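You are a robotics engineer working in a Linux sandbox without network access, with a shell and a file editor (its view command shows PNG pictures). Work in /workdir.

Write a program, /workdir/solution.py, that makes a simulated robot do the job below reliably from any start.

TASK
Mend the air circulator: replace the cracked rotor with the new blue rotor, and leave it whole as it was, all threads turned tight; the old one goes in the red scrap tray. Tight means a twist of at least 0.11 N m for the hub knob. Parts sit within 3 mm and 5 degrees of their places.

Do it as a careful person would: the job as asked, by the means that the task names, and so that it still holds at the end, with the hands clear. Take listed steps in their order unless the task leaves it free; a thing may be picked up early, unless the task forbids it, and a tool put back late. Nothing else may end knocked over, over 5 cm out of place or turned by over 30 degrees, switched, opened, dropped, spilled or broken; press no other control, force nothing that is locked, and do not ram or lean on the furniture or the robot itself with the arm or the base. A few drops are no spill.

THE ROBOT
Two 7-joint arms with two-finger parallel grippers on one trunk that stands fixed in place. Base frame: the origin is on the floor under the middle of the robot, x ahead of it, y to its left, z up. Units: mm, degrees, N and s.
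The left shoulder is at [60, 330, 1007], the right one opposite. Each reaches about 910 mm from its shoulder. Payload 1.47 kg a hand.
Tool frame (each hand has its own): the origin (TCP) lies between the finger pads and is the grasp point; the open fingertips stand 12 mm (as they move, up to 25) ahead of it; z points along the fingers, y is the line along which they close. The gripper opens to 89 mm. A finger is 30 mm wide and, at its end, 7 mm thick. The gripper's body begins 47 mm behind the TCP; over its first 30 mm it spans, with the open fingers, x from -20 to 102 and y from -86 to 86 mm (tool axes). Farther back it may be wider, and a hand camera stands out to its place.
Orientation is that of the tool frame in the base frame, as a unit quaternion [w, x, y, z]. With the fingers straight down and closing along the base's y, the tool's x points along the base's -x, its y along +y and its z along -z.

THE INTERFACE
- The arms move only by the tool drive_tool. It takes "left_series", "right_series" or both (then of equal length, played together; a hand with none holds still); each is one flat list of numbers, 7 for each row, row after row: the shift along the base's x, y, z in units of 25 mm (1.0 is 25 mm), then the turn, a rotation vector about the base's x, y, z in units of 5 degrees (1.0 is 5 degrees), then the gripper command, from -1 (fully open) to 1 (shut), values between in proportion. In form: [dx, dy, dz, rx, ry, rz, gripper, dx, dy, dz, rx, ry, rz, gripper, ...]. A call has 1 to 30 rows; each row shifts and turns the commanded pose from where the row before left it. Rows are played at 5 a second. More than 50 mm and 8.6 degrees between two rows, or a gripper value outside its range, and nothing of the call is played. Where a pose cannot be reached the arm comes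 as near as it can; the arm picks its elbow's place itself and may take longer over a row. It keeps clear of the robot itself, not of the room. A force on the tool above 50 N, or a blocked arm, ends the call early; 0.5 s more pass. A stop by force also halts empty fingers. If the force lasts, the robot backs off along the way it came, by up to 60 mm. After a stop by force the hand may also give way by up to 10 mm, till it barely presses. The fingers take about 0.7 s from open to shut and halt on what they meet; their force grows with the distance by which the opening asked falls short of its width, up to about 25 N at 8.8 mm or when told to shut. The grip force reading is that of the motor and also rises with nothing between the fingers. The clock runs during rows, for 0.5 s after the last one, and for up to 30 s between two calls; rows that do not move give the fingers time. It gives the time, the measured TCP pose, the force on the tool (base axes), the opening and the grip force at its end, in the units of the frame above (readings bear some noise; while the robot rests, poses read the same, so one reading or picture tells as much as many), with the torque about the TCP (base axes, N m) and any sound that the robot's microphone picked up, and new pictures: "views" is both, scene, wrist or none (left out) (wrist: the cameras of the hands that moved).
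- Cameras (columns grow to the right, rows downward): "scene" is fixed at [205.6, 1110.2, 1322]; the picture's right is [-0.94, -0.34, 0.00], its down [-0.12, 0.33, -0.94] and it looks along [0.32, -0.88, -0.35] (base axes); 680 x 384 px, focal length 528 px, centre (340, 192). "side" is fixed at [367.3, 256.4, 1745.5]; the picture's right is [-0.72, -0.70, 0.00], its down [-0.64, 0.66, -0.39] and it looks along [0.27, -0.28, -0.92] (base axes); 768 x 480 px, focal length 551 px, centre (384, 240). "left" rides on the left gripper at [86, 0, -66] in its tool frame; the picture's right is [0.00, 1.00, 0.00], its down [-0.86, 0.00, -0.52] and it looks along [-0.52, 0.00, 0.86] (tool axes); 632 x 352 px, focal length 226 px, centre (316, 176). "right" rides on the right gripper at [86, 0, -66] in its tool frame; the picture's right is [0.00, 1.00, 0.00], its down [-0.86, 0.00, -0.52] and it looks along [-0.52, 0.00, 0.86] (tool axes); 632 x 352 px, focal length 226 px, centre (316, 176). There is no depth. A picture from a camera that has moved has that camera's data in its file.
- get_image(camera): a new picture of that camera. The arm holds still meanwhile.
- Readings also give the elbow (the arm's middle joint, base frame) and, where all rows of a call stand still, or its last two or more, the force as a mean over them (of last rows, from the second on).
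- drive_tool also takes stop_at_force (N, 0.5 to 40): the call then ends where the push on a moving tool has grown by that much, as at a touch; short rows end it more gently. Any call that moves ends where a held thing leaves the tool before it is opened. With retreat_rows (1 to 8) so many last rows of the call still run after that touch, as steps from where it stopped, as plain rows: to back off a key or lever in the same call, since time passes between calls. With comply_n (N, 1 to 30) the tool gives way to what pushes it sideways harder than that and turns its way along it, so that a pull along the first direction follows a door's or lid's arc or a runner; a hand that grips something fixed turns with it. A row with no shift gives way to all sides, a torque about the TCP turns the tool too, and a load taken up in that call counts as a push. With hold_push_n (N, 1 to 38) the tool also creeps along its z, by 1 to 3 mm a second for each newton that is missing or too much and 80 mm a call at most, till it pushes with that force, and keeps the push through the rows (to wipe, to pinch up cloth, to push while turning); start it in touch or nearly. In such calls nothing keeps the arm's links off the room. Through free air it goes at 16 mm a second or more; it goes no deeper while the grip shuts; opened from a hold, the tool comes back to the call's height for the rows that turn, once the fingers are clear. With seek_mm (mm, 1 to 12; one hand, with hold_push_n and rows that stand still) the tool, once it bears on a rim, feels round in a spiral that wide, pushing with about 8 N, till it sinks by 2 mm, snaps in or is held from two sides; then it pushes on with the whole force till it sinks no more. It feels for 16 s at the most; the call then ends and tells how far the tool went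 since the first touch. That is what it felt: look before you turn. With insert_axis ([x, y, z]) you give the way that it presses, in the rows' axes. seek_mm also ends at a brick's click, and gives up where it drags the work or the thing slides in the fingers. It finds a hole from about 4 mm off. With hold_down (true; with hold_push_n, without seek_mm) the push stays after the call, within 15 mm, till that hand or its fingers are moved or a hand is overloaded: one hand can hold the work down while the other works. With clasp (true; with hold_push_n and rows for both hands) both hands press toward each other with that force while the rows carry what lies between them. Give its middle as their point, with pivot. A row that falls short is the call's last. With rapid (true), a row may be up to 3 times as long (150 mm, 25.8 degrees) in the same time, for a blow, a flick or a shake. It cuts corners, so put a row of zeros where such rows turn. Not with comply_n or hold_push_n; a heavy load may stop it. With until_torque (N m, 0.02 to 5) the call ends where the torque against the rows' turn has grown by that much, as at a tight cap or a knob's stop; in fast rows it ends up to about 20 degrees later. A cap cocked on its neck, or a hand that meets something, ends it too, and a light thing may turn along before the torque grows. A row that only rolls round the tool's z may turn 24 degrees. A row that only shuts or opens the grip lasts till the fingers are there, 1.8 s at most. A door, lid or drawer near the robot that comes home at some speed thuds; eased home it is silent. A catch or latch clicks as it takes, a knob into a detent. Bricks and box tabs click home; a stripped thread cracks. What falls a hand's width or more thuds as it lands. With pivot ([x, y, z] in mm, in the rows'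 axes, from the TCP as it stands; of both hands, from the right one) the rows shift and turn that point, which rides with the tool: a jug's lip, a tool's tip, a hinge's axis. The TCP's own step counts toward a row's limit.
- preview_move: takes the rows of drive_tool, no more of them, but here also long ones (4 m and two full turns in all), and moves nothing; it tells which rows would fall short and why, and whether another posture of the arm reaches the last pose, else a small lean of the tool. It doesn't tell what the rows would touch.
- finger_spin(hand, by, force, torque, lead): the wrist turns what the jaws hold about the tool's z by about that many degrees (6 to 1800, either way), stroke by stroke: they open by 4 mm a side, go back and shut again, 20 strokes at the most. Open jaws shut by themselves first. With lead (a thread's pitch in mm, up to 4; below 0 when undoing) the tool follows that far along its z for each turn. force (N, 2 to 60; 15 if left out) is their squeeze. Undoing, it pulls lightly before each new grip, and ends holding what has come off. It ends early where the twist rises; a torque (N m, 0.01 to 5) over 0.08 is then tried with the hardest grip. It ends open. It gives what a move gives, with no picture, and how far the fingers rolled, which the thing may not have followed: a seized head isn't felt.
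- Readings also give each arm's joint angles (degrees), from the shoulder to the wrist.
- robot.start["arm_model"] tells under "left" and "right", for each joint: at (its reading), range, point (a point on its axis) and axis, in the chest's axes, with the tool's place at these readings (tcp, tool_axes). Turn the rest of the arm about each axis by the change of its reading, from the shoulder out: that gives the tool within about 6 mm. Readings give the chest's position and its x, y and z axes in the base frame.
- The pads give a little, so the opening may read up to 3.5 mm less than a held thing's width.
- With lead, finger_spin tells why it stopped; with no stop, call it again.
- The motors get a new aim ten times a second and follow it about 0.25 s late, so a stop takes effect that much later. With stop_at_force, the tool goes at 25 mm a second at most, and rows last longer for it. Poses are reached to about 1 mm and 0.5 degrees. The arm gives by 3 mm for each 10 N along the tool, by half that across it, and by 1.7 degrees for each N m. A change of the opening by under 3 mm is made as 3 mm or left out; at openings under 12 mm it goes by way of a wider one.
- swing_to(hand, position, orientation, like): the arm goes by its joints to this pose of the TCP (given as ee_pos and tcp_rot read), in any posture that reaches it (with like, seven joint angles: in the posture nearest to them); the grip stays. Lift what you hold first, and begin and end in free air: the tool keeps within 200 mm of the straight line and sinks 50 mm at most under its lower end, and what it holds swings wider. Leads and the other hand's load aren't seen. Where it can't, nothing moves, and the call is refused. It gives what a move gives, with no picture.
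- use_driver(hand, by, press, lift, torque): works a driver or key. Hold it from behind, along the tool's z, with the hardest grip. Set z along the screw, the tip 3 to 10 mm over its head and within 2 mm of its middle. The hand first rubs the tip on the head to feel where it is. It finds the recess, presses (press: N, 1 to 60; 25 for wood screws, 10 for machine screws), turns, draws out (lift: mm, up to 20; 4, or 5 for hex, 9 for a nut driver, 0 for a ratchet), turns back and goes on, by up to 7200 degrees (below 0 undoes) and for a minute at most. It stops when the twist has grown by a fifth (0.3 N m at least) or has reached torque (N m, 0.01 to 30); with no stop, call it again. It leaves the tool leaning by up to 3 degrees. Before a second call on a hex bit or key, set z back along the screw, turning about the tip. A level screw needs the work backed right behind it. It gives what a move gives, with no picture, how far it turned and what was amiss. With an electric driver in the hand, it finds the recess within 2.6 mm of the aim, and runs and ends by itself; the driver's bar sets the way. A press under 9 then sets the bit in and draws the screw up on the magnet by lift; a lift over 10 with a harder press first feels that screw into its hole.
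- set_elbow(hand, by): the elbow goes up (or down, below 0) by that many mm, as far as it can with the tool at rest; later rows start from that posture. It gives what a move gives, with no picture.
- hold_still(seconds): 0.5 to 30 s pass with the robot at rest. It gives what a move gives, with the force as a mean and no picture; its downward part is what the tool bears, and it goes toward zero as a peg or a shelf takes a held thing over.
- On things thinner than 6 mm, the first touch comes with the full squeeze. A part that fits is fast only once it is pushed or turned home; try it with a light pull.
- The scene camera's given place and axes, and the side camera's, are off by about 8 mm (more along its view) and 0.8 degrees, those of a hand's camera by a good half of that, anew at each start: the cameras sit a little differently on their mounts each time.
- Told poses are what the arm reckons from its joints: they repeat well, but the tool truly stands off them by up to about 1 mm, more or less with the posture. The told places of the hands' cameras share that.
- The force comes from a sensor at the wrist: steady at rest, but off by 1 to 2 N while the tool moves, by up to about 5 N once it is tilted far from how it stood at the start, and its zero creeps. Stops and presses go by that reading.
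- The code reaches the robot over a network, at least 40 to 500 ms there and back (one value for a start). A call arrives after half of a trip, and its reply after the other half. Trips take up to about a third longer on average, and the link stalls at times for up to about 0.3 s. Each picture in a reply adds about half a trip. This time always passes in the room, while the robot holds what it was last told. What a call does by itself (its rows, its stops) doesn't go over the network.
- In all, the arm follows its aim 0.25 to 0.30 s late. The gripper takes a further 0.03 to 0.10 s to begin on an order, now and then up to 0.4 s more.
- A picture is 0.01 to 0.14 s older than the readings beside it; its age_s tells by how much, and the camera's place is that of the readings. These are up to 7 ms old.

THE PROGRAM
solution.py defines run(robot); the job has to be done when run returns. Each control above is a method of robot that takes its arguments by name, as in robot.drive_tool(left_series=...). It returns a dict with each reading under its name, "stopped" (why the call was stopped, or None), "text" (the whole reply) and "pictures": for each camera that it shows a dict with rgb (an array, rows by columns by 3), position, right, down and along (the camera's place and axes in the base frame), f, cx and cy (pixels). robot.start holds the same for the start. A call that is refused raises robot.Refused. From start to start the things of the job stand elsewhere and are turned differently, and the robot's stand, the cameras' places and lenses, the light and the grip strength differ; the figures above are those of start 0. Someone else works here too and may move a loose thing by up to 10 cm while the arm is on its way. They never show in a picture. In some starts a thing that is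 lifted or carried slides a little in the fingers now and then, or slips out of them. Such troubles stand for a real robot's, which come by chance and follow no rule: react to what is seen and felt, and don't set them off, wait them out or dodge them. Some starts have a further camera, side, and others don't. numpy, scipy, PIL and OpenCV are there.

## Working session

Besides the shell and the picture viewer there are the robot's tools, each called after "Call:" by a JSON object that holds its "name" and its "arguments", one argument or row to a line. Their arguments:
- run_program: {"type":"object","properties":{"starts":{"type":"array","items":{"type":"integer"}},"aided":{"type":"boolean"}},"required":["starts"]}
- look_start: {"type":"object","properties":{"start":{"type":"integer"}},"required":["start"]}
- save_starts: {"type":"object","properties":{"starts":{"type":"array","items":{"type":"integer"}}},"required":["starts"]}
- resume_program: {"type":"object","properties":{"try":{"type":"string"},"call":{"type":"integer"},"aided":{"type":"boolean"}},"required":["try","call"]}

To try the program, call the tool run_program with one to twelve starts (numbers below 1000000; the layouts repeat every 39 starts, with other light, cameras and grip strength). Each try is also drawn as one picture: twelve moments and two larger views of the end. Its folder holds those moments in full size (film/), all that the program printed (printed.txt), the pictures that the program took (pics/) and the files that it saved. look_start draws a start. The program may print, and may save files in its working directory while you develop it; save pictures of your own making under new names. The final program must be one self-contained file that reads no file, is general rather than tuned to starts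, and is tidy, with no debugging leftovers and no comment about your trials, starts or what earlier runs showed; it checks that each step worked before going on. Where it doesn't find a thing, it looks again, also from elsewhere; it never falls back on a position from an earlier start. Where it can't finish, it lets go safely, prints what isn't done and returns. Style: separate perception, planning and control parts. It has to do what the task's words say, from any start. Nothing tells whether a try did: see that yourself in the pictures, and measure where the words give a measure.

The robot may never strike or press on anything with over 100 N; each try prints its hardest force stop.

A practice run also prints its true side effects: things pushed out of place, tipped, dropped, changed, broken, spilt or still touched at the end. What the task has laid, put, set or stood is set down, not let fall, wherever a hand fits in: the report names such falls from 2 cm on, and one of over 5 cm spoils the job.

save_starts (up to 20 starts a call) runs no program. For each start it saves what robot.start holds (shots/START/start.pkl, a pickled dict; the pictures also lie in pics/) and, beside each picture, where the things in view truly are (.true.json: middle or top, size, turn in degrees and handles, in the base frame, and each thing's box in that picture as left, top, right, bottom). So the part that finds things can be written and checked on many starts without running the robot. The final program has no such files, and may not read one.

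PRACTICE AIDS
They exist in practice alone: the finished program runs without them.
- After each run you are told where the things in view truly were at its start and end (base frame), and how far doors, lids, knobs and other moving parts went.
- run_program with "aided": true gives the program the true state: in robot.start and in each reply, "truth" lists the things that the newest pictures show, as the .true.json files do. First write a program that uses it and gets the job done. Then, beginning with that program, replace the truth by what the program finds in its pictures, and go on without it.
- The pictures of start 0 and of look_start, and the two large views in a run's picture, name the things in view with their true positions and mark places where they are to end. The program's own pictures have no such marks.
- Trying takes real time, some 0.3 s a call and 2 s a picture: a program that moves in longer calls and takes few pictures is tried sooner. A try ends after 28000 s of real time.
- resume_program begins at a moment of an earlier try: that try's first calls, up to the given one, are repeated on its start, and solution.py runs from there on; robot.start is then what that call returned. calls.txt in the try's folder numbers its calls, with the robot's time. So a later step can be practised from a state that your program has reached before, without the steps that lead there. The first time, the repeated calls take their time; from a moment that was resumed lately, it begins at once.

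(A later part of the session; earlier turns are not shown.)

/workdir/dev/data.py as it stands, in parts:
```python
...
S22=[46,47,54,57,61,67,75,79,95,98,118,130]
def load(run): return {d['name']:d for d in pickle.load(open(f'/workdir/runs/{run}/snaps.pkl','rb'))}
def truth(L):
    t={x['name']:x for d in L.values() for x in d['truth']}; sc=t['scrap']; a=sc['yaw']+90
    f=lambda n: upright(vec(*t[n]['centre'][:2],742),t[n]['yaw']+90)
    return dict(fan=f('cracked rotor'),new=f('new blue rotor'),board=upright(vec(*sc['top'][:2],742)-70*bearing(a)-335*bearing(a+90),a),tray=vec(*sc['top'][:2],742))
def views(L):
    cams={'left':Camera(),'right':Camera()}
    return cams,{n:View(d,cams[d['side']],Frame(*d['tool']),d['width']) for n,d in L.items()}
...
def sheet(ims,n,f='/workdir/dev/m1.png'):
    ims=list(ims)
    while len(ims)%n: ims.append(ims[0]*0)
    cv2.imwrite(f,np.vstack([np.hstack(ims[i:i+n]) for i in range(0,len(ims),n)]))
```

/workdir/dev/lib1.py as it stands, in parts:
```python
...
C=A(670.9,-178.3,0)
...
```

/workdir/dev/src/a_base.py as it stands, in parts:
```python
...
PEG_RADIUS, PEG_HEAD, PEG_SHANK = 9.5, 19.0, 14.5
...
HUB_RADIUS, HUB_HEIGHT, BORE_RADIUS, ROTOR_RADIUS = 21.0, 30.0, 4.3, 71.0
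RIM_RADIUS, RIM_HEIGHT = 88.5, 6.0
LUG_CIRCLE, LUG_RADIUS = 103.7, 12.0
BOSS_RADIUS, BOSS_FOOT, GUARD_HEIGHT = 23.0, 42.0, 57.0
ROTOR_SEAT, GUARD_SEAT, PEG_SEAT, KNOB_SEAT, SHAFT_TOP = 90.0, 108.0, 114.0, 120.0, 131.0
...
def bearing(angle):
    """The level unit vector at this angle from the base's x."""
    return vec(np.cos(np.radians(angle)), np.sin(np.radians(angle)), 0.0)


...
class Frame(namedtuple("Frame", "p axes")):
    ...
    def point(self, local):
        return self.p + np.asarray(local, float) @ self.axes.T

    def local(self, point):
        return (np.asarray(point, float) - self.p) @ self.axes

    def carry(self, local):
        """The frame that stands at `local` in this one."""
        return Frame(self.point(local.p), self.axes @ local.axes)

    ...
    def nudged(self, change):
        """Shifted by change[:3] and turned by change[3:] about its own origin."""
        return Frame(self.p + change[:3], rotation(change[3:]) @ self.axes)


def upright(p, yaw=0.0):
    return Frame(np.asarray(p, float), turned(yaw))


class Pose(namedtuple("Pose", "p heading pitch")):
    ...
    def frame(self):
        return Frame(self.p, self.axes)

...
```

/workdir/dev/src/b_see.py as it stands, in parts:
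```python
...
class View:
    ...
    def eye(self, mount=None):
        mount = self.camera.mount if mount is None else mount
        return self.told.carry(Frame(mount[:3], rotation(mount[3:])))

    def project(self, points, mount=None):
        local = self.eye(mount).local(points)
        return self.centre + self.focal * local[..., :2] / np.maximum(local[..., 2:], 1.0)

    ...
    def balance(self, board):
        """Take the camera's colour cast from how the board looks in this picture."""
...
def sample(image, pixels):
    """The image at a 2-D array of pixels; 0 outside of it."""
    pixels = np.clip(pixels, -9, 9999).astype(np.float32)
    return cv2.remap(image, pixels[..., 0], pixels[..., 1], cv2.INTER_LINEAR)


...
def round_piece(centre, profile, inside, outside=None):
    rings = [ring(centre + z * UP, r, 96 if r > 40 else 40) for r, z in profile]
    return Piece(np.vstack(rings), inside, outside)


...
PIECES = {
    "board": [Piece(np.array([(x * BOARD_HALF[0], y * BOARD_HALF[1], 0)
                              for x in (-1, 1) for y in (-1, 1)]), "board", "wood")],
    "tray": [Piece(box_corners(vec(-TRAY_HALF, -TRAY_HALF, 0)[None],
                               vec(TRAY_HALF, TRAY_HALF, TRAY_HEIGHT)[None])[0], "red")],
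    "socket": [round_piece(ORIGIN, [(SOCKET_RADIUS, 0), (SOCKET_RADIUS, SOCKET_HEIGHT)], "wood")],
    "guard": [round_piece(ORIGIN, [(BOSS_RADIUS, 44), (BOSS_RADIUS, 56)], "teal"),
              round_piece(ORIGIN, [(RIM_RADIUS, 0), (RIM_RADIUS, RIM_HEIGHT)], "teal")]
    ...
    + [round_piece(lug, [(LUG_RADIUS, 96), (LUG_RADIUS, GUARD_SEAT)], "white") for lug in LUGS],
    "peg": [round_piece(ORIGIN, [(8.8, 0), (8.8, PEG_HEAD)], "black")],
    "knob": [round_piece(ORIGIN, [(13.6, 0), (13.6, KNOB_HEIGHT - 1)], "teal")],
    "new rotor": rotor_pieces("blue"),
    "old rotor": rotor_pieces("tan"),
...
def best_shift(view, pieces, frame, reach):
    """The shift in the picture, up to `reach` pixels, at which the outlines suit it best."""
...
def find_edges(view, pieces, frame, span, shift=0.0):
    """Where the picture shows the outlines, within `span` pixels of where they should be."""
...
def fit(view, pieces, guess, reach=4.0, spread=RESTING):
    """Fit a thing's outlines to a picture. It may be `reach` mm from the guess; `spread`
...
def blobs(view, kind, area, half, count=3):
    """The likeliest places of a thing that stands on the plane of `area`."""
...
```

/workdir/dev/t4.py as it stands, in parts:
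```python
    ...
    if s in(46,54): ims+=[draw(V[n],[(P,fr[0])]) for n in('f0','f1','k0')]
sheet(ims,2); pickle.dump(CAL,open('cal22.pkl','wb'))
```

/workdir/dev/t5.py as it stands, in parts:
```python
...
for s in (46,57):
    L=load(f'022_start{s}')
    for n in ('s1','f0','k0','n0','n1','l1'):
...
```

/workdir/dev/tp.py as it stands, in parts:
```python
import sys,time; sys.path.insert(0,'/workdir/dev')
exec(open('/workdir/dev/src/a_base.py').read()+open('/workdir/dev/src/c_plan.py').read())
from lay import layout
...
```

```bash
cd /workdir; cut -c1-260 runs/023_start0/printed.txt | head -70; cat dev/snapm.py
```

```text
l swing_to t 3.0 p [379.5, 480.6, 1109.9] o [25.0, -0.2, 0.0] F [0.1, 0.5, 0.3] M [-0.06, 0.05, -0.03] w 88.8 0.1 j [-35, -41, 1, 136, 16, 65, -38] 
r swing_to t 5.8 p [600.0, -230.2, 1000.0] o [0.0, 0.0, 57.0] F [0.1, 0.3, 0.1] M [-0.05, 0.0, 0.0] w 88.8 0.1 j [-12, 15, 26, 93, -7, 72, -41] 
r grip t 10.1 p [612.8, -265.0, 885.4] o [-0.2, -0.1, 57.0] F [-0.3, 0.2, 0.1] M [-0.03, 0.01, 0.01] w 18.9 25.2 j [-13, 22, 23, 103, -10, 56, -43] 
r up t 11.0 p [612.8, -265.0, 885.4] o [-0.1, -0.1, 57.0] F [1.4, 0.5, -4.4] M [-0.02, -0.05, 0.01] w 18.9 24.6 j [-13, 22, 23, 103, -10, 56, -43] 
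r up t 12.0 p [612.9, -265.1, 887.1] o [-0.1, -0.1, 57.0] F [1.4, 0.6, -8.0] M [-0.02, -0.06, 0.01] w 18.9 24.9 j [-13, 22, 23, 102, -10, 56, -43] 
r up t 13.0 p [613.1, -265.1, 893.6] o [-0.2, -0.1, 57.0] F [-1.5, 0.0, -2.3] M [-0.03, 0.11, 0.0] w 18.9 25.1 j [-13, 22, 23, 102, -10, 57, -43] 
r up t 14.0 p [612.8, -265.1, 896.4] o [-0.2, -0.1, 57.0] F [-1.2, -0.1, 1.1] M [-0.02, 0.09, 0.0] w 18.9 24.4 j [-13, 21, 23, 102, -10, 58, -43] 
    TEXT ['heard: pop']
    held [('circulato', [685.0, -179.0, 807.0], 0), ('wire guar', [685.0, -179.0, 878.0], 0), ('guard peg', [774.0, -184.0, 858.0], 0), ('guard peg', [624.0, -85.0, 858.0], 0), ('guard peg', [613.0, -265.0, 869.0], 0)]
r grip t 15.7 p [612.8, -265.3, 895.5] o [-0.2, -0.1, 57.0] F [0.0, 0.2, 0.0] M [-0.03, 0.01, 0.0] w 30.9 0.1 j [-13, 22, 23, 102, -10, 58, -43] 
    free [('circulato', [685.0, -179.0, 807.0], 0), ('wire guar', [685.0, -179.0, 878.0], 0), ('guard peg', [774.0, -184.0, 858.0], 0), ('guard peg', [624.0, -85.0, 858.0], 0), ('guard peg', [613.0, -265.0, 870.0], 0)]
r grip t 23.6 p [624.4, -85.1, 886.0] o [-0.3, 0.0, -62.9] F [-1.7, -0.9, 0.3] M [-0.04, 0.1, -0.01] w 18.9 25.1 j [15, 32, 10, 85, -6, 62, 90] 
r up t 24.5 p [624.3, -85.0, 886.0] o [-0.2, 0.1, -62.9] F [1.0, 0.5, -4.2] M [-0.01, 0.02, 0.0] w 18.9 25.2 j [15, 32, 10, 85, -6, 62, 90] 
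r up t 25.5 p [624.3, -85.4, 887.7] o [-0.3, 0.0, -62.9] F [-0.1, -0.8, -8.0] M [0.0, 0.05, 0.01] w 18.9 24.5 j [15, 32, 10, 85, -6, 62, 90] 
r up t 26.5 p [625.3, -84.6, 893.8] o [-0.2, 0.1, -62.9] F [-3.2, -0.5, -2.5] M [-0.1, 0.18, -0.02] w 18.9 24.9 j [15, 32, 10, 84, -6, 63, 89] 
r up t 28.2 p [625.3, -84.9, 896.7] o [0.1, 0.2, -62.9] F [1.3, 1.1, 2.9] M [0.0, 0.03, 0.0] w 18.9 24.3 j [15, 32, 10, 85, -6, 63, 89] 
    TEXT ['heard: pop']
    held [('circulato', [685.0, -179.0, 807.0], 0), ('wire guar', [685.0, -179.0, 878.0], 0), ('guard peg', [775.0, -184.0, 858.0], 0), ('guard peg', [625.0, -84.0, 868.0], 1), ('guard peg', [614.0, -264.0, 870.0], 1)]
r grip t 30.7 p [625.0, -85.3, 896.5] o [0.0, 0.3, -62.9] F [0.4, 0.2, 0.0] M [-0.03, 0.05, 0.0] w 30.9 0.1 j [15, 32, 10, 85, -6, 63, 89] 
    free [('circulato', [685.0, -179.0, 807.0], 0), ('wire guar', [685.0, -179.0, 878.0], 0), ('guard peg', [775.0, -184.0, 858.0], 0), ('guard peg', [625.0, -85.0, 870.0], 2), ('guard peg', [614.0, -264.0, 870.0], 2)]
r grip t 37.3 p [769.9, -184.1, 885.9] o [18.0, -1.2, -3.5] F [0.1, 0.3, 0.3] M [-0.02, 0.03, 0.01] w 18.9 24.4 j [4, 43, 13, 73, -19, 47, 26] 
r up t 38.2 p [769.9, -184.1, 885.9] o [17.9, -1.2, -3.5] F [1.1, 0.6, -3.0] M [0.0, -0.01, 0.01] w 18.9 24.2 j [4, 43, 13, 73, -19, 47, 26] 
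r up t 39.2 p [769.6, -184.1, 886.7] o [17.8, -1.2, -3.4] F [0.0, 0.5, -7.4] M [0.01, 0.1, 0.01] w 18.9 24.8 j [4, 43, 13, 73, -19, 47, 26] 
    TEXT ['heard: thud']
r up t 40.2 p [769.3, -183.9, 890.3] o [17.8, -1.2, -3.5] F [-1.1, 0.5, -8.1] M [0.0, 0.16, 0.0] w 18.9 24.6 j [3, 43, 13, 73, -19, 48, 26] 
r up t 42.0 p [770.0, -184.2, 896.6] o [18.4, -1.2, -3.4] F [2.0, 0.5, 2.8] M [0.0, -0.07, 0.01] w 18.9 25.0 j [3, 43, 13, 73, -19, 48, 26] 
    TEXT ['heard: pop, thud']
    held [('circulato', [685.0, -179.0, 807.0], 0), ('wire guar', [685.0, -179.0, 878.0], 0), ('guard peg', [775.0, -184.0, 869.0], 1), ('guard peg', [624.0, -82.0, 752.0], 90), ('guard peg', [635.0, -309.0, 752.0], 90)]
r grip t 44.4 p [769.7, -184.3, 895.9] o [17.9, -1.3, -3.4] F [0.1, 0.0, -0.4] M [0.01, 0.02, 0.02] w 30.9 0.1 j [4, 43, 13, 72, -19, 48, 26] 
    free [('circulato', [685.0, -179.0, 807.0], 0), ('wire guar', [685.0, -179.0, 878.0], 0), ('guard peg', [765.0, -189.0, 864.0], 90), ('guard peg', [624.0, -82.0, 752.0], 90), ('guard peg', [635.0, -309.0, 752.0], 90)]
    over [('circulato', [685.0, -179.0, 807.0], 0), ('wire guar', [685.0, -179.0, 878.0], 0), ('guard peg', [765.0, -189.0, 864.0], 90), ('guard peg', [624.0, -82.0, 752.0], 90), ('guard peg', [635.0, -309.0, 752.0], 90)]
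r grip t 51.3 p [671.3, -177.7, 919.0] o [0.0, 0.0, 56.7] F [0.4, 0.3, 0.0] M [-0.03, -0.06, 0.02] w 45.6 25.1 j [-5, 37, 28, 77, -17, 70, -32] 
r move t 52.4 p [670.8, -178.1, 922.3] o [-0.1, -0.1, 56.7] F [0.3, 0.2, -1.3] M [-0.03, 0.06, 0.0] w 45.6 25.1 j [-5, 36, 28, 77, -17, 70, -33] 
    lift4 [('circulato', [685.0, -179.0, 807.0], 0), ('wire guar', [685.0, -179.0, 882.0], 0), ('guard peg', [766.0, -190.0, 868.0], 90), ('guard peg', [624.0, -82.0, 752.0], 90), ('guard peg', [635.0, -309.0, 752.0], 90)]
r move t 54.3 p [670.9, -178.1, 942.5] o [0.0, 0.0, 56.7] F [0.2, 0.2, -1.4] M [-0.04, 0.05, 0.0] w 45.6 25.1 j [-5, 36, 28, 74, -17, 73, -33] 
    lift24 [('circulato', [685.0, -179.0, 807.0], 0), ('wire guar', [685.0, -179.0, 903.0], 0), ('guard peg', [766.0, -190.0, 888.0], 90), ('guard peg', [624.0, -82.0, 752.0], 90), ('guard peg', [635.0, -309.0, 752.0], 90)]
r move t 55.6 p [670.3, -177.9, 971.1] o [-0.2, -0.1, 56.7] F [0.2, -0.2, -2.2] M [0.02, 0.06, 0.01] w 45.6 24.7 j [-4, 35, 28, 70, -16, 78, -33] 
    lift54 [('circulato', [685.0, -179.0, 807.0], 0), ('wire guar', [685.0, -179.0, 932.0], 0), ('guard peg', [766.0, -190.0, 918.0], 90), ('guard peg', [624.0, -82.0, 752.0], 90), ('guard peg', [635.0, -309.0, 752.0], 90)]
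r move t 58.3 p [650.6, -400.2, 974.7] o [0.0, 0.0, 56.8] F [0.1, 0.3, -1.5] M [-0.04, 0.03, 0.0] w 45.6 24.7 j [-27, 26, 27, 83, -12, 73, -56] 
r move t 60.0 p [650.9, -399.8, 830.3] o [0.1, -0.1, 56.7] F [0.2, 0.1, -1.2] M [0.0, 0.03, 0.01] w 45.6 24.8 j [-26, 34, 23, 95, -16, 53, -53] 
    low [('circulato', [685.0, -179.0, 807.0], 0), ('wire guar', [665.0, -401.0, 789.0], 1), ('guard peg', [746.0, -411.0, 775.0], 89), ('guard peg', [624.0, -82.0, 752.0], 90), ('guard peg', [638.0, -312.0, 752.0], 90)]
r move t 61.8 p [650.6, -399.9, 822.4] o [-0.2, 0.1, 56.7] F [0.2, 0.4, 0.1] M [0.03, 0.14, -0.02] w 45.6 24.1 j [-26, 35, 23, 95, -16, 52, -53] STOP
    TEXT ['stopped in row 1 (right hand): touch']
    down [('circulato', [685.0, -179.0, 807.0], 0), ('wire guar', [665.0, -399.0, 782.0], 6), ('guard peg', [747.0, -408.0, 770.0], 85), ('guard peg', [624.0, -82.0, 752.0], 90), ('guard peg', [637.0, -311.0, 751.0], 89)]
r grip t 63.4 p [650.6, -399.9, 822.4] o [-0.1, 0.1, 56.7] F [0.3, 0.2, 0.0] M [-0.02, 0.05, 0.0] w 62.1 0.0 j [-26, 35, 23, 95, -16, 52, -53] 
    left [('circulato', [685.0, -179.0, 807.0], 0), ('wire guar', [665.0, -398.0, 780.0], 6), ('guard peg', [746.0, -407.0, 763.0], 83), ('guard peg', [624.0, -82.0, 752.0], 90), ('guard peg', [637.0, -310.0, 751.0], 90)]
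r hold_still t 75.7 p [650.8, -399.9, 882.2] o [-0.2, 0.1, 56.7] F [0.3, 0.1, 0.0] M [-0.01, 0.06, 0.0] w 62.1 0.1 j [-26, 30, 24, 92, -14, 60, -54] 
    later [('circulato', [685.0, -179.0, 807.0], 0), ('wire guar', [665.0, -398.0, 780.0], 6), ('guard peg', [746.0, -407.0, 763.0], 83), ('guard peg', [624.0, -82.0, 752.0], 90), ('guard peg', [637.0, -310.0, 751.0], 90)]
r grip t 79.2 p [650.3, -400.4, 822.5] o [-0.2, 0.1, 56.7] F [0.3, 0.1, -0.2] M [0.0, 0.06, 0.0] w 45.6 24.7 j [-25, 35, 22, 95, -16, 52, -53] 
r move t 80.3 p [650.4, -400.2, 852.7] o [-0.2, 0.1, 56.7] F [0.5, 0.2, -1.3] M [-0.03, 0.07, 0.0] w 45.6 25.0 j [-26, 32, 23, 94, -14, 56, -54] 
    again [('circulato', [685.0, -179.0, 807.0], 0), ('wire guar', [665.0, -397.0, 809.0], 6), ('guard peg', [746.0, -406.0, 793.0], 83), ('guard peg', [624.0, -82.0, 752.0], 90), ('guard peg', [636.0, -310.0, 751.0], 90)]
r move t 82.4 p [650.1, -399.5, 974.5] o [-0.2, 0.1, 56.7] F [0.2, 0.3, -1.7] M [-0.04, 0.05, 0.0] w 45.6 25.0 j [-25, 26, 24, 83, -11, 73, -56] 
r move t 84.8 p [670.7, -177.7, 975.0] o [-0.3, -0.0, 56.7] F [0.3, 0.1, -1.6] M [-0.02, 0.05, 0.0] w 45.6 24.4 j [-3, 35, 26, 69, -15, 78, -34] 
r move t 85.9 p [671.0, -177.9, 934.2] o [-0.3, -0.0, 56.7] F [0.1, 0.3, -1.4] M [-0.04, 0.03, 0.0] w 45.6 25.2 j [-5, 36, 28, 75, -17, 72, -33] 
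    above [('circulato', [685.0, -179.0, 807.0], 0), ('wire guar', [685.0, -175.0, 891.0], 6), ('guard peg', [766.0, -184.0, 874.0], 83), ('guard peg', [624.0, -82.0, 752.0], 90), ('guard peg', [636.0, -310.0, 751.0], 90)]
r move t 87.7 p [671.0, -178.3, 928.7] o [0.2, -0.1, 56.6] F [0.0, 0.1, -1.7] M [-0.01, 0.02, 0.01] w 45.6 24.7 j [-5, 36, 28, 76, -17, 71, -32] STOP
    TEXT ['stopped in row 1 (right hand): touch']
    on [('circulato', [685.0, -179.0, 807.0], 0), ('wire guar', [686.0, -177.0, 887.0], 2), ('guard peg', [767.0, -187.0, 871.0], 88), ('guard peg', [624.0, -82.0, 752.0], 90), ('guard peg', [636.0, -310.0, 751.0], 90)]
r grip t 89.3 p [671.1, -178.0, 929.2] o [0.4, -0.2, 56.6] F [0.1, 0.1, 0.0] M [-0.01, 0.04, 0.0] w 61.5 0.0 j [-5, 36, 28, 76, -17, 71, -32] 
    end [('circulato', [685.0, -179.0, 807.0], 0), ('wire guar', [686.0, -177.0, 883.0], 0), ('guard peg', [768.0, -186.0, 869.0], 89), ('guard peg', [624.0, -82.0, 752.0], 90), ('guard peg', [636.0, -310.0, 751.0], 90)]
import pickle,cv2,numpy as np,sys,glob
# snapm.py rundir out cols scale [names...]
L=pickle.load(open(glob.glob(sys.argv[1]+'/**/snaps.pkl',recursive=True)[0],'rb'))
n=int(sys.argv[3]); sc=float(sys.argv[4]); names=sys.argv[5:]
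ims=[]
for i,d in enumerate(L):
    if names and d['name'] not in names and str(i) not in names: continue
    im=cv2.resize(d['rgb'][:,:,::-1],(int(632*sc),int(352*sc)),interpolation=cv2.INTER_CUBIC)
    cv2.putText(im,f"{i} {d['name']}",(5,22),0,0.7,(0,255,255),2); ims.append(im)
while len(ims)%n: ims.append(ims[0]*0)
cv2.imwrite(sys.argv[2],np.vstack([np.hstack(ims[i:i+n]) for i in range(0,len(ims),n)]))
```

```bash
cd /workdir/dev; cat > t6.py <<'E'
from data import *
CAL=pickle.load(open('cal22.pkl','rb')); ims=[]; SK={}
for s in S22:
    L=load(f'022_start{s}'); T=truth(L); cams,V=views(L); m,fr,cr,cl=CAL[s]; cams['right'].mount=m; cams['right'].cast=cr
    b=T['board']; out=[]
    for n in V:
        if n[0] in 'k' or n in('f0','s1'):
            c=blobs(V[n],'socket',b,np.subtract(BOARD_HALF,14),8)
            fs=[fit(V[n],PIECES['socket'],upright(q),4) for q in c]
            print(s,n,[(np.round(b.local(f.frame.p)[:2],1).tolist(),round(f.share,2)) for f in fs])
E
python t6.py | cut -c1-220
```

```text
46 s1 [([-140.8, -248.3], 0.81), ([-148.5, -152.2], 0.69), ([-4.7, -204.2], 0.5), ([-105.5, -185.4], 0.38), ([-64.7, -220.1], 0.31), ([6.9, -97.4], 0.44), ([-33.6, -66.6], 0.44), ([8.5, -147.7], 0.38)]
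46 f0 [([-140.9, -247.9], 0.83), ([-140.2, -148.6], 0.47), ([-24.4, -235.2], 0.59), ([55.8, -162.2], 0.39), ([-77.1, -214.2], 0.53), ([25.4, -216.6], 0.5), ([-8.4, -73.4], 0.39), ([36.9, -102.9], 0.39)]
46 k0 [([-139.6, -246.6], 1.0), ([-139.6, -246.5], 1.0), ([-139.4, -197.2], 0.69), ([-139.1, -147.8], 0.78), ([116.1, -152.7], 0.33), ([151.6, -364.3], 0.03), ([-15.9, -223.2], 0.25), ([77.3, -158.9], 0.36)]
46 k1 [([-140.6, -246.7], 0.76), ([-140.6, -246.6], 0.83), ([-140.2, -197.3], 0.93), ([-140.1, -147.2], 0.6), ([-104.7, -159.1], 0.31), ([-55.0, -201.6], 0.17), ([-17.2, -224.4], 0.29), ([152.0, -143.9], 0.22)]
46 k2 [([-139.7, -149.0], 0.93), ([-139.8, -198.5], 0.85), ([-139.9, -198.5], 0.85), ([-140.2, -248.2], 1.0), ([-31.6, -77.7], 0.33), ([-75.7, -186.8], 0.19), ([-101.2, -158.1], 0.32), ([166.0, -386.1], 0.39)]
47 s1 [([-135.4, -198.0], 0.81), ([-135.1, -248.2], 0.88), ([-135.6, -147.6], 0.69), ([23.3, -108.1], 0.56), ([-78.9, -68.7], 0.62), ([-32.4, -86.3], 0.5), ([-64.7, -47.9], 0.5), ([-12.0, 44.5], 0.5)]
47 f0 [([-135.7, -198.9], 0.95), ([-135.3, -148.8], 0.65), ([-135.3, -248.7], 1.0), ([40.6, 28.1], 0.35), ([75.0, -12.3], 0.55), ([63.9, -82.1], 0.3), ([-43.6, 25.0], 0.47), ([22.3, -114.5], 0.37)]
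47 k0 [([-134.0, -247.5], 0.93), ([-134.2, -197.6], 0.96), ([-134.1, -147.4], 0.88), ([-40.1, 35.1], 0.47), ([-76.7, -66.8], 0.41), ([58.6, 57.1], 0.39), ([50.6, -49.7], 0.3), ([25.8, -108.3], 0.27)]
47 k1 [([-135.0, -247.7], 0.83), ([-134.9, -197.7], 0.89), ([-135.0, -147.6], 0.92), ([-61.7, -20.0], 0.29), ([-41.7, 157.7], 1.0), ([-79.1, -66.4], 0.35), ([24.4, -109.5], 0.29), ([65.3, 47.7], 0.2)]
47 k2 [([-134.3, -249.6], 1.0), ([-134.4, -149.4], 1.0), ([-134.3, -199.6], 1.0), ([55.5, 10.5], 0.3), ([-40.7, -73.2], 0.26), ([-76.7, -69.8], 0.28), ([-54.0, -39.2], 0.17), ([0.3, -6.3], 0.34)]
54 s1 [([-136.7, -199.8], 1.0), ([-135.0, -149.5], 0.62), ([-137.0, -249.5], 0.75), ([21.3, -255.2], 0.56), ([60.9, -168.6], 0.44), ([43.1, -215.8], 0.25), ([-26.0, 431.4], 0.32), ([-13.6, -274.6], 0.31)]
54 f0 [([-138.6, -150.8], 0.63), ([-136.2, -250.0], 0.58), ([20.8, -217.3], 0.4), ([-5.8, -264.3], 0.55), ([-76.4, -273.3], 0.42), ([-27.8, -120.9], 0.21), ([30.0, -189.8], 0.45), ([7.2, -145.8], 0.4)]
54 k0 [([-135.4, -150.1], 0.81), ([-135.1, -248.9], 0.72), ([-135.3, -199.5], 0.74), ([64.3, -242.2], 0.12), ([-59.9, -249.7], 0.39), ([-108.4, -170.9], 0.15), ([-5.4, -46.5], 0.25), ([-61.3, -117.0], 0.39)]
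54 k1 [([-136.3, -199.1], 0.81), ([-136.2, -248.7], 0.73), ([-135.9, -149.6], 0.48), ([147.6, 104.6], 0.14), ([-88.1, -97.8], 0.33), ([155.0, -206.5], 0.09), ([-67.9, -203.6], 0.33), ([68.6, -199.9], 0.22)]
54 k2 [([-136.6, -151.0], 0.87), ([-136.5, -200.6], 0.74), ([-136.3, -250.3], 0.72), ([-73.3, -140.6], 0.25), ([-1.4, -341.4], 0.44), ([-107.7, -139.0], 0.29), ([-9.3, -181.1], 0.34), ([57.8, -166.0], 0.23)]
57 s1 [([-134.1, -250.3], 0.81), ([-134.7, -200.1], 0.81), ([-133.3, -148.4], 0.5), ([-121.2, -74.2], 0.5), ([-38.8, -14.1], 0.56), ([14.1, -45.4], 0.44), ([31.1, -88.0], 0.31), ([-119.7, -123.1], 0.38)]
57 f0 [([-133.1, -250.2], 0.95), ([-133.4, -200.5], 0.79), ([-134.1, -150.8], 0.44), ([46.9, -111.2], 0.35), ([23.0, -61.4], 0.4), ([15.8, -173.1], 0.47), ([-40.7, -33.7], 0.37), ([-34.9, -193.3], 0.42)]
57 k0 [([-132.6, -200.0], 0.96), ([-132.3, -249.6], 0.97), ([-132.6, -150.1], 0.92), ([-43.5, -29.6], 0.55), ([1.6, -153.0], 0.35), ([-83.9, -82.1], 0.27), ([-28.2, -190.0], 0.36), ([-24.7, 18.1], 0.37)]
57 k1 [([-133.2, -249.7], 0.9), ([-133.1, -150.1], 0.84), ([-133.3, -200.1], 0.85), ([-1.3, -154.2], 0.23), ([-31.1, -188.6], 0.3), ([-114.9, -120.1], 0.38), ([74.2, -71.0], 0.34), ([-71.2, -54.0], 0.38)]
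57 k2 [([-132.5, -251.5], 1.0), ([-133.0, -152.0], 0.97), ([-132.8, -201.6], 1.0), ([-113.6, -121.1], 0.35), ([6.7, -50.7], 0.22), ([8.9, -214.4], 0.33), ([64.8, -17.6], 0.3), ([-26.3, -41.2], 0.33)]
61 s1 [([-134.9, -250.5], 1.0), ([-135.1, -200.4], 0.88), ([-135.5, -150.4], 0.75), ([-58.1, -67.6], 0.5), ([-15.8, -168.6], 0.5), ([-52.3, -104.7], 0.31), ([124.1, -114.4], 0.56), ([-21.9, -66.8], 0.62)]
61 f0 [([-134.6, -151.1], 0.95), ([-134.2, -201.1], 0.95), ([-134.1, -251.0], 0.95), ([92.7, -89.8], 0.4), ([6.9, -23.2], 0.35), ([84.8, -143.0], 0.5), ([23.3, -180.8], 0.45), ([-68.9, -108.3], 0.42)]
61 k0 [([-132.5, -200.1], 0.96), ([-132.8, -150.2], 1.0), ([-132.4, -250.1], 0.94), ([-132.4, -250.1], 0.9), ([-17.2, -169.4], 0.33), ([-58.8, -66.1], 0.27), ([79.8, -132.2], 0.39), ([137.1, 34.5], 0.71)]
61 k1 [([-132.9, -249.7], 0.84), ([-132.9, -249.7], 0.84), ([-133.1, -199.6], 0.89), ([-133.3, -149.5], 0.88), ([-38.0, -59.4], 0.17), ([-18.5, -169.2], 0.23), ([57.0, -37.9], 0.08), ([39.8, -146.9], 0.17)]
61 k2 [([-132.2, -252.6], 0.96), ([-132.5, -152.2], 1.0), ([-132.3, -202.3], 1.0), ([-132.4, -202.3], 1.0), ([-13.1, -53.8], 0.24), ([38.6, -46.9], 0.21), ([-57.0, -70.8], 0.31), ([-21.0, -173.8], 0.27)]
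67 s1 [([-132.0, -200.6], 1.0), ([-131.1, -251.0], 1.0), ([58.4, -73.0], 0.5), ([-119.6, -116.0], 0.5), ([32.4, -133.1], 0.62), ([-9.3, -158.8], 0.5), ([-58.3, -25.7], 0.44), ([-18.1, -5.0], 0.62)]
67 f0 [([-131.3, -250.5], 0.86), ([-131.7, -200.6], 0.7), ([-131.1, -149.9], 0.68), ([9.1, -156.4], 0.25), ([-50.2, -183.8], 0.47), ([42.4, -88.6], 0.33), ([15.8, -40.2], 0.4), ([-91.7, -165.6], 0.53)]
67 k0 [([-131.1, -199.4], 0.93), ([-130.7, -249.4], 0.94), ([-131.4, -149.4], 0.81), ([-25.8, -172.8], 0.28), ([-2.8, -135.8], 0.26), ([-26.3, 70.4], 0.37), ([-112.2, -104.2], 0.4), ([-35.0, 12.5], 0.19)]
67 k1 [([-131.5, -249.5], 0.71), ([-131.7, -200.0], 0.86), ([-132.0, -150.0], 0.88), ([14.5, -63.7], 0.67), ([0.0, -129.6], 0.29), ([-44.4, -48.7], 0.59), ([-26.3, -173.8], 0.3), ([115.7, 59.8], 0.14)]
67 k2 [([-130.5, -250.7], 1.0), ([-131.2, -150.8], 0.87), ([-121.2, -117.8], 0.33), ([-130.8, -200.8], 0.64), ([-72.1, -56.8], 0.35), ([-33.7, -40.7], 0.14), ([-66.9, -150.1], 0.39), ([-10.7, -194.2], 0.36)]
75 s1 [([-136.9, -199.6], 1.0), ([-136.7, -149.5], 1.0), ([-137.0, -249.9], 1.0), ([61.9, -216.6], 0.69), ([8.8, -274.0], 0.44), ([-35.8, -129.0], 0.62), ([-3.4, -121.5], 0.38), ([-51.4, -263.1], 0.56)]
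75 f0 [([-129.0, -248.3], 0.32), ([-138.2, -150.9], 0.25), ([2.7, -277.4], 0.35), ([11.3, -240.4], 0.4), ([-49.2, -289.2], 0.5), ([-135.7, -200.2], 0.47), ([37.6, -241.4], 0.48), ([51.3, -212.4], 0.48)]
75 k0 [([-134.7, -150.9], 0.96), ([-134.7, -200.5], 0.93), ([-134.9, -250.1], 1.0), ([-92.6, -181.0], 0.11), ([53.6, -131.5], 0.47), ([-33.5, -113.6], 0.35), ([-60.2, -250.3], 0.23), ([116.4, -244.9], 0.3)]
75 k1 [([-135.2, -150.5], 0.89), ([-135.3, -200.3], 0.93), ([-135.5, -249.9], 0.84), ([-102.1, -234.2], 0.41), ([-60.8, -102.4], 0.56), ([-54.4, -217.5], 0.5), ([80.2, -228.0], 0.23), ([-6.4, -37.6], 0.22)]
75 k2 [([-135.1, -201.9], 1.0), ([-135.0, -152.2], 0.94), ([-135.1, -251.9], 1.0), ([-107.8, -248.2], 0.42), ([-54.1, -148.8], 0.35), ([80.7, -185.9], 0.32), ([-80.5, -142.8], 0.31), ([151.6, -63.1], 0.12)]
79 s1 [([-135.4, -201.5], 1.0), ([-136.2, -151.4], 1.0), ([-135.5, -251.2], 1.0), ([-100.6, -162.0], 0.56), ([-5.5, -246.1], 0.38), ([80.6, -217.4], 0.56), ([40.9, -105.1], 0.5), ([-30.1, 429.7], 0.32)]
79 f0 [([-134.5, -250.7], 0.95), ([-134.5, -200.9], 0.63), ([-134.6, -151.3], 0.53), ([-33.0, -254.3], 0.42), ([63.4, -195.1], 0.25), ([19.5, -246.8], 0.35), ([-100.0, -163.8], 0.42), ([53.7, -140.3], 0.35)]
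79 k0 [([-133.8, -150.4], 0.92), ([-133.5, -200.0], 0.82), ([-133.1, -249.5], 0.93), ([-64.0, -134.7], 0.42), ([-14.1, -100.2], 0.41), ([-97.4, -162.0], 0.36), ([-30.7, -247.7], 0.26), ([-8.5, -230.2], 0.23)]
79 k1 [([-133.8, -249.5], 0.67), ([-134.5, -150.2], 0.88), ([-134.2, -199.9], 0.89), ([-99.0, -163.5], 0.33), ([-18.3, -239.1], 0.24), ([-45.8, -32.1], 0.5), ([-37.3, -50.4], 0.35), ([-73.6, -194.4], 0.24)]
79 k2 [([-133.2, -201.1], 0.96), ([-132.9, -251.0], 1.0), ([-133.7, -151.5], 1.0), ([-61.8, -130.0], 0.27), ([-81.8, -187.3], 0.14), ([-15.6, -94.6], 0.18), ([17.4, -313.6], 0.29), ([46.3, -155.7], 0.19)]
95 s1 [([-135.5, -199.1], 1.0), ([-136.1, -249.5], 0.94), ([-136.1, -149.4], 0.88), ([-52.1, -149.0], 0.56), ([-113.9, -87.7], 0.44), ([-91.6, -39.1], 0.5), ([69.2, -56.1], 0.31), ([-54.5, -110.9], 0.5)]
95 f0 [([-135.9, -199.2], 0.9), ([-135.7, -149.3], 0.45), ([-0.1, -139.1], 0.35), ([-54.3, -150.3], 0.42), ([41.9, -83.9], 0.38), ([-87.9, -140.9], 0.68), ([-121.8, -37.9], 0.47), ([29.4, -30.4], 0.33)]
95 k0 [([-134.9, -198.0], 0.96), ([-134.9, -247.9], 0.97), ([-134.9, -148.1], 1.0), ([8.6, 134.8], 0.28), ([12.4, -89.4], 0.32), ([-49.5, -144.4], 0.38), ([-123.5, -62.3], 0.33), ([22.4, 65.4], 0.5)]
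95 k1 [([-135.6, -248.0], 0.71), ([-135.7, -148.3], 0.96), ([-135.6, -198.3], 0.96), ([-135.7, -198.4], 0.93), ([30.4, -74.9], 0.38), ([88.7, 16.5], 0.33), ([-37.1, 0.5], 0.38), ([-50.8, -144.5], 0.33)]
95 k2 [([-134.9, -199.6], 0.93), ([-134.9, -199.6], 0.93), ([-134.7, -249.6], 1.0), ([-134.9, -149.9], 1.0), ([-81.1, -72.1], 0.4), ([9.1, -148.8], 0.31), ([-53.9, -115.1], 0.4), ([-42.0, -136.4], 0.52)]
98 s1 [([-134.3, -200.7], 0.81), ([-134.1, -150.6], 0.75), ([-134.2, -250.7], 0.81), ([68.5, -171.6], 0.5), ([-60.9, -115.0], 0.62), ([48.1, -212.3], 0.38), ([65.2, -120.6], 0.31), ([-78.0, -160.4], 0.56)]
98 f0 [([-134.0, -250.7], 0.95), ([-133.8, -200.7], 0.75), ([-133.9, -150.5], 0.7), ([54.1, -231.2], 0.52), ([76.5, -181.7], 0.38), ([-60.7, -223.7], 0.58), ([-24.3, -245.8], 0.32), ([30.4, -217.9], 0.35)]
98 k0 [([-133.1, -149.0], 0.96), ([-133.1, -249.1], 0.97), ([-133.0, -199.1], 0.93), ([-57.6, -223.0], 0.25), ([18.9, -212.8], 0.15), ([-46.0, -112.0], 0.35), ([72.8, 11.8], 0.21), ([-63.0, -111.7], 0.21)]
98 k1 [([-134.0, -249.4], 0.84), ([-133.9, -199.4], 0.96), ([-134.0, -149.5], 0.88), ([-60.9, -222.5], 0.25), ([-63.9, -186.0], 0.17), ([-18.0, -73.9], 0.32), ([46.8, -3.5], 0.44), ([-52.7, -77.7], 0.36)]
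98 k2 [([-133.9, -251.1], 1.0), ([-134.0, -201.3], 0.96), ([-133.9, -151.4], 0.97), ([-134.0, -151.4], 0.94), ([27.6, -266.1], 0.57), ([-21.6, -113.0], 0.12), ([-64.3, -116.5], 0.32), ([10.7, -178.4], 0.28)]
118 s1 [([-134.4, -202.5], 1.0), ([-134.3, -252.8], 1.0), ([-134.8, -152.6], 1.0), ([-98.8, -164.4], 0.62), ([82.9, -210.4], 0.38), ([-10.0, -250.1], 0.44), ([42.9, -247.7], 0.44), ([-14.2, -105.3], 0.5)]
118 f0 [([-133.3, -252.4], 0.84), ([-36.2, -254.5], 0.47), ([-87.8, -219.5], 0.53), ([-97.4, -164.4], 0.56), ([-133.6, -202.7], 0.42), ([53.9, -180.6], 0.47), ([54.8, -142.9], 0.3), ([-46.7, -100.7], 0.21)]
118 k0 [([-131.8, -200.4], 0.93), ([-131.7, -250.5], 0.97), ([-131.6, -250.4], 0.93), ([-132.0, -150.4], 0.88), ([-56.6, -132.3], 0.35), ([56.6, -38.0], 0.32), ([0.2, -90.2], 0.52), ([-95.9, -162.5], 0.44)]
118 k1 [([-132.5, -250.3], 0.7), ([-133.1, -150.7], 0.88), ([-132.8, -200.5], 0.89), ([-95.8, -163.3], 0.42), ([-41.9, -44.8], 0.43), ([-12.7, -235.9], 0.27), ([-39.6, -19.5], 0.33), ([-30.0, -249.1], 0.24)]
118 k2 [([-131.9, -203.0], 1.0), ([-131.7, -253.0], 1.0), ([-132.3, -153.1], 1.0), ([-13.2, -96.6], 0.33), ([-60.5, -138.7], 0.45), ([-82.6, -199.3], 0.3), ([14.9, -314.0], 0.55), ([31.2, -134.4], 0.27)]
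130 s1 [([-137.9, -197.5], 1.0), ([-137.5, -146.8], 1.0), ([-138.4, -247.1], 1.0), ([54.8, -243.0], 0.44), ([-15.7, -123.2], 0.5), ([-49.7, -258.3], 0.38), ([58.4, -196.4], 0.19), ([-1.7, -269.4], 0.69)]
130 f0 [([-136.3, -197.8], 0.55), ([48.8, -199.0], 0.4), ([-82.7, -266.8], 0.37), ([-27.8, -119.5], 0.25), ([-33.1, -281.8], 0.5), ([10.2, -131.4], 0.35), ([21.0, -269.1], 0.5), ([-140.9, -146.6], 0.25)]
130 k0 [([-135.8, -147.6], 0.96), ([-136.4, -247.4], 0.9), ([-136.2, -197.5], 0.93), ([-72.4, -263.4], 0.32), ([-35.0, -254.9], 0.31), ([-97.7, -157.0], 0.31), ([-83.0, -153.6], 0.28), ([35.8, -45.0], 0.3)]
130 k1 [([-136.7, -197.2], 0.89), ([-137.1, -247.1], 0.77), ([-137.1, -247.2], 0.74), ([-136.1, -147.2], 0.58), ([-73.4, -261.3], 0.32), ([-44.6, -51.2], 0.35), ([20.5, -243.7], 0.3), ([79.7, -218.2], 0.21)]
130 k2 [([-136.7, -248.8], 1.0), ([-136.4, -198.9], 0.93), ([-136.1, -149.1], 0.97), ([-88.5, -216.7], 0.15), ([17.0, -279.2], 0.4), ([54.3, -201.9], 0.14), ([-98.4, -159.2], 0.26), ([157.5, -73.6], 0.07)]
```

```bash
cd /workdir/dev; cat > ba.py <<'E'
from data import *
CAL=pickle.load(open('cal22.pkl','rb'))
D0=dict(boss_r=23,boss_lo=42,boss_hi=56.5,rim_r=88.5,rim_lo=0,rim_hi=6,lug_c=103.7,lug_r=12,lug_lo=0,lug_hi=6,peg_c=103.7,peg_r=8.8,peg_lo=6,peg_hi=25,sock_r=11,sock_hi=15,sock_d=50,f=0,cx=0,cy=0)
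K=list(D0); d=np.array([D0[k] for k in K],float); SD=np.array([1.]*17+[0.3,.3,.3])
def specs(d):
    D=dict(zip(K,d)); G=108
    o=[(0,ORIGIN,D['boss_r'],G+D['boss_lo'],G+D['boss_hi'],'teal'),(0,ORIGIN,D['rim_r'],G+D['rim_lo'],G+D['rim_hi'],'teal')]
    o+=[(0,D['lug_c']*bearing(120*k),D['lug_r'],G+D['lug_lo'],G+D['lug_hi'],'teal') for k in range(3)]
    o+=[(0,D['peg_c']*bearing(120*k),D['peg_r'],G+D['peg_lo'],G+D['peg_hi'],'black') for k in range(3)]
    o+=[(1,vec(0,D['sock_d']*k,0),D['sock_r'],0,D['sock_hi'],'wood') for k in(-1,0,1)]
    return o
ST=[]
for s in S22:
    L=load(f'022_start{s}'); T=truth(L); cams,V=views(L); m,fr,cr,cl=CAL[s]; cams['right'].mount=m; cams['right'].cast=cr
    vs=[V[n] for n in V if n[0] in 'fk']
    ST.append(dict(s=s,cam=cams['right'],vs=vs,names=[n for n in V if n[0] in 'fk'],fr=[T['fan'],T['board'].carry(upright(vec(-135,-200,0)))],x=np.concatenate([m,np.zeros(7+3*len(vs))])))
def frames(S,x,j):
    sw=x[13+3*j:16+3*j]
    return [S['fr'][i].nudged(np.append(vec(x[7+3*i],x[8+3*i],x[6])+sw,x[9+3*i]*UP)) for i in(0,1)]
def res(S,x,d,split=False):
    sp=specs(d); out=[]
    for j,v in enumerate(S['vs']):
        fr=frames(S,x,j); P=[]
        for (i,c,r,lo,hi,_),(dr,t) in zip(sp,S['e'][j][0]): P.append(fr[i].point(c+r*dr+(lo+t*(hi-lo))[:,None]*UP))
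        px=v.project(np.vstack(P),x[:6]); px=v.centre+d[-2:]+(px-v.centre)*(1+d[-3]/226)
        out.append(((S['e'][j][1]-px)*S['e'][j][2]).sum(1))
    return out if split else np.concatenate(out)
for it,(reach,span,scale) in enumerate(((6,3,1.),(2,2,.6),(0,1.5,.4),(0,1.5,.3),(0,1.2,.3))):
    for S in ST:
        S['cam'].mount=S['x'][:6]; S['e']=[]
        for j,v in enumerate(S['vs']):
            fr=frames(S,S['x'],j); A=[];B=[];C=[]
            ps=[round_piece(c,[(r,lo),(r,hi)],col) for i,c,r,lo,hi,col in specs(d)]
            sh=[best_shift(v,ps[:8],fr[0],reach)[1],best_shift(v,ps[8:],fr[1],reach)[1]]
            for (i,c,r,lo,hi,col),p in zip(specs(d),ps):
                e=find_edges(v,[p],fr[i],span,sh[i]); n=len(e.points); ok=np.ones(n,bool)&(n>(0.5 if i else 0.15)*e.tried)
                q=e.points[ok]; A.append(((q-c)*[1,1,0]/r,(q[:,2]-lo)/(hi-lo))); B.append(e.pixels[ok]); C.append(e.normals[ok])
            S['e'].append((A,np.vstack(B),np.vstack(C)))
    for _ in range(4):
        H=np.diag(1/SD**2); g=-(d-np.array([D0[k] for k in K]))/SD**2; back=[]
        for S in ST:
            x=S['x']; r=res(S,x,d); n=len(x); w=1/(1+(r/scale)**2)/0.6**2
            J=np.array([(res(S,x+1e-3*e,d)-r)*1e3 for e in np.eye(n)]+[(res(S,x,d+1e-3*e)-r)*1e3 for e in np.eye(len(d))]).T
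            sp=np.concatenate([[5,5,5,.6,.6,.6,.5,.7,.7,1,3,3,2],np.full(n-13,.25)])
            A=J.T@(J*w[:,None]); b=-J.T@(w*r); A[:n,:n]+=np.diag(1/sp**2); b[:n]-=x/sp**2
            Ai=np.linalg.inv(A[:n,:n]); H+=A[n:,n:]-A[n:,:n]@Ai@A[:n,n:]; g+=b[n:]-A[n:,:n]@Ai@b[:n]; back.append((Ai,A[:n,n:],b[:n]))
        dd=np.linalg.solve(H,g); d=d+dd
        for S,(Ai,B,b) in zip(ST,back): S['x']=S['x']+Ai@(b-B@dd)
    print({k:round(float(v),2) for k,v in zip(K,d)})
for S in ST: r=res(S,S['x'],d); print(S['s'],S['x'][:13],len(r),np.median(abs(r)).round(2),S['x'][13:].reshape(-1,3).std(0))
print(np.mean([S['x'][:13] for S in ST],0))
pickle.dump({S['s']:(S['x'][:6],[tuple(f) for f in frames(S,np.append(S['x'][:13],np.zeros(3)),0)],S['cam'].cast) for S in ST},open('ba22.pkl','wb'))
print([np.round(np.mean([S['x'][13:].reshape(-1,3)[S['names'].index(n)] for S in ST if n in S['names']],0),2).tolist() for n in ('f0','f1','f2','f3','f4','k0','k1','k2')])
E
time python ba.py
```

```text
{'boss_r': 22.62, 'boss_lo': 40.24, 'boss_hi': 55.45, 'rim_r': 89.96, 'rim_lo': -0.17, 'rim_hi': 4.88, 'lug_c': 104.03, 'lug_r': 11.98, 'lug_lo': -0.79, 'lug_hi': 5.39, 'peg_c': 103.92, 'peg_r': 9.12, 'peg_lo': 4.54, 'peg_hi': 23.22, 'sock_r': 10.84, 'sock_hi': 15.21, 'sock_d': 49.96, 'f': -0.35, 'cx': -0.09, 'cy': -0.29}
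{'boss_r': 22.69, 'boss_lo': 40.53, 'boss_hi': 55.66, 'rim_r': 89.95, 'rim_lo': 0.07, 'rim_hi': 5.54, 'lug_c': 104.03, 'lug_r': 12.01, 'lug_lo': -0.58, 'lug_hi': 5.57, 'peg_c': 103.9, 'peg_r': 9.19, 'peg_lo': 4.83, 'peg_hi': 23.42, 'sock_r': 10.93, 'sock_hi': 15.04, 'sock_d': 49.99, 'f': -0.04, 'cx': -0.09, 'cy': -0.11}
{'boss_r': 22.78, 'boss_lo': 40.7, 'boss_hi': 55.74, 'rim_r': 89.99, 'rim_lo': 0.13, 'rim_hi': 5.62, 'lug_c': 104.05, 'lug_r': 12.03, 'lug_lo': -0.53, 'lug_hi': 5.33, 'peg_c': 103.94, 'peg_r': 9.22, 'peg_lo': 4.9, 'peg_hi': 23.41, 'sock_r': 10.99, 'sock_hi': 14.91, 'sock_d': 50.01, 'f': -0.04, 'cx': -0.08, 'cy': -0.01}
{'boss_r': 22.81, 'boss_lo': 40.75, 'boss_hi': 55.75, 'rim_r': 90.0, 'rim_lo': 0.14, 'rim_hi': 5.64, 'lug_c': 104.06, 'lug_r': 12.05, 'lug_lo': -0.51, 'lug_hi': 5.27, 'peg_c': 103.96, 'peg_r': 9.22, 'peg_lo': 4.91, 'peg_hi': 23.37, 'sock_r': 11.0, 'sock_hi': 14.89, 'sock_d': 50.01, 'f': -0.04, 'cx': -0.07, 'cy': 0.0}
{'boss_r': 22.85, 'boss_lo': 40.76, 'boss_hi': 55.73, 'rim_r': 90.04, 'rim_lo': 0.13, 'rim_hi': 5.56, 'lug_c': 104.09, 'lug_r': 12.05, 'lug_lo': -0.54, 'lug_hi': 5.19, 'peg_c': 103.99, 'peg_r': 9.23, 'peg_lo': 4.89, 'peg_hi': 23.3, 'sock_r': 11.01, 'sock_hi': 14.84, 'sock_d': 50.02, 'f': -0.07, 'cx': -0.07, 'cy': 0.0}
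46 [-1.6   4.2  -6.25 -0.08 -0.22 -0.43  0.01 -1.19  0.89 -0.05 -5.25  2.12 -0.33] 2276 0.25 [0.09 0.11 0.09]
47 [ 1.44  2.78  0.71 -0.33  0.39 -0.23  0.01  0.53  0.82 -0.07  0.17  1.32  0.07] 2337 0.21 [0.11 0.11 0.14]
54 [-0.55 -0.8  -3.4   0.08 -0.19 -0.05 -0.11 -1.37 -0.41  0.33 -1.01  0.11  0.08] 2590 0.23 [0.13 0.16 0.13]
57 [ 2.34  4.48 -7.53 -0.17 -0.06 -0.22  0.12  0.78 -0.37  0.51  2.13 -0.77  0.24] 2622 0.22 [0.13 0.11 0.14]
61 [-0.72 -3.64  6.12 -0.26 -0.52 -0.15  0.14 -0.7  -0.33  0.39  1.88 -1.2   0.34] 2361 0.21 [0.17 0.09 0.18]
67 [ 0.27  1.56  7.4   0.24  0.36 -0.13  0.05  0.41  1.24  0.16  3.6  -0.46  0.32] 2204 0.22 [0.09 0.08 0.08]
75 [-1.38  2.75  9.04  0.54  0.54  0.06  0.1   0.44 -1.3   0.17 -0.23 -1.01 -0.03] 2414 0.23 [0.08 0.1  0.09]
79 [-4.58  6.24  1.2   0.16  0.03 -0.16 -0.1  -1.16 -0.02  0.15  1.01 -0.6   0.33] 2483 0.22 [0.18 0.05 0.09]
95 [-0.4   2.22  7.62 -0.26 -0.    0.3   0.12  0.11  0.95  0.17 -0.19  1.13 -0.07] 2143 0.24 [0.08 0.17 0.11]
98 [-4.34  2.25  8.77 -0.33  0.07  0.19  0.54  1.26 -1.25 -0.11  1.56 -0.27 -0.04] 2795 0.24 [0.32 0.14 0.21]
118 [-1.89 -1.64 -2.65  0.06  0.22 -0.27  0.27  0.09 -1.44  0.03  2.47 -1.73  0.22] 2476 0.23 [0.06 0.1  0.16]
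130 [-4.21 -5.14  8.17 -0.12  0.06 -0.84  0.29  1.02 -0.29  0.43 -1.71  1.9  -0.17] 2190 0.26 [0.16 0.12 0.09]
[-1.3   1.27  2.43 -0.04  0.06 -0.16  0.12  0.02 -0.13  0.18  0.37  0.04  0.08]
[[-0.03, 0.01, 0.05], [-0.01, 0.09, 0.01], [0.01, 0.04, 0.03], [0.03, -0.1, -0.14], [0.03, -0.04, -0.04], [0.03, 0.1, 0.07], [-0.03, -0.02, 0.04], [-0.02, -0.1, 0.02]]
real	0m24.406s
user	0m39.944s
sys	0m1.466s
```

```bash
cd /workdir/dev; python - <<'E'
import re
p='src/a_base.py'; s=open(p).read()
s=s.replace("RIM_RADIUS, RIM_HEIGHT = 88.5, 6.0","RIM_RADIUS, RIM_HEIGHT = 90.0, 5.5").replace("LUG_CIRCLE, LUG_RADIUS = 103.7, 12.0","LUG_CIRCLE, LUG_RADIUS = 104.0, 12.0").replace("23.0, 42.0, 57.0","22.9, 40.8, 55.8")
open(p,'w').write(s)
p='src/b_see.py'; s=open(p).read()
s=s.replace("[(BOSS_RADIUS, 44), (BOSS_RADIUS, 56)]","[(BOSS_RADIUS, BOSS_FOOT), (BOSS_RADIUS, GUARD_HEIGHT)]").replace("[(8.8, 0), (8.8, PEG_HEAD)]","[(9.25, -1), (9.25, 17.3)]")
open(p,'w').write(s)
E
cat > t7.py <<'E'
from data import *
BA=pickle.load(open('ba22.pkl','rb')); ims=[]
for s in (47,57,61,95):
    L=load(f'022_start{s}'); T=truth(L); cams,V=views(L); m,fr,cr=BA[s]; cams['right'].mount=m; cams['right'].cast=cr; V['l1'].balance(T['board'])
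    for n in ('n0','n1','n2','n3'):
        if n not in V: continue
        v=V[n]; f=fit(v,PIECES['new rotor'][5:],T['new'],10).frame
        f=upright(f.p,T['new'].yaw)
        g=np.mgrid[-80:80:.35,-80:80:.35,14:15][...,0]; im=sample(v.rgb,v.project(f.point(np.moveaxis(g,0,-1)))).astype(np.uint8)[...,::-1].copy()
        for r in range(-80,81,20):
            k=int((r+80)/.35); cv2.line(im,(k,0),(k,457),(0,200,200),1); cv2.line(im,(0,k),(457,k),(0,200,200),1)
        cv2.putText(im,f'{s} {n} {np.round(f.local(v.eye().p))}',(5,20),0,.6,(0,0,255),2); ims.append(im)
sheet(ims[:12],4)
E
python t7.py
```

```text
(no output)
```

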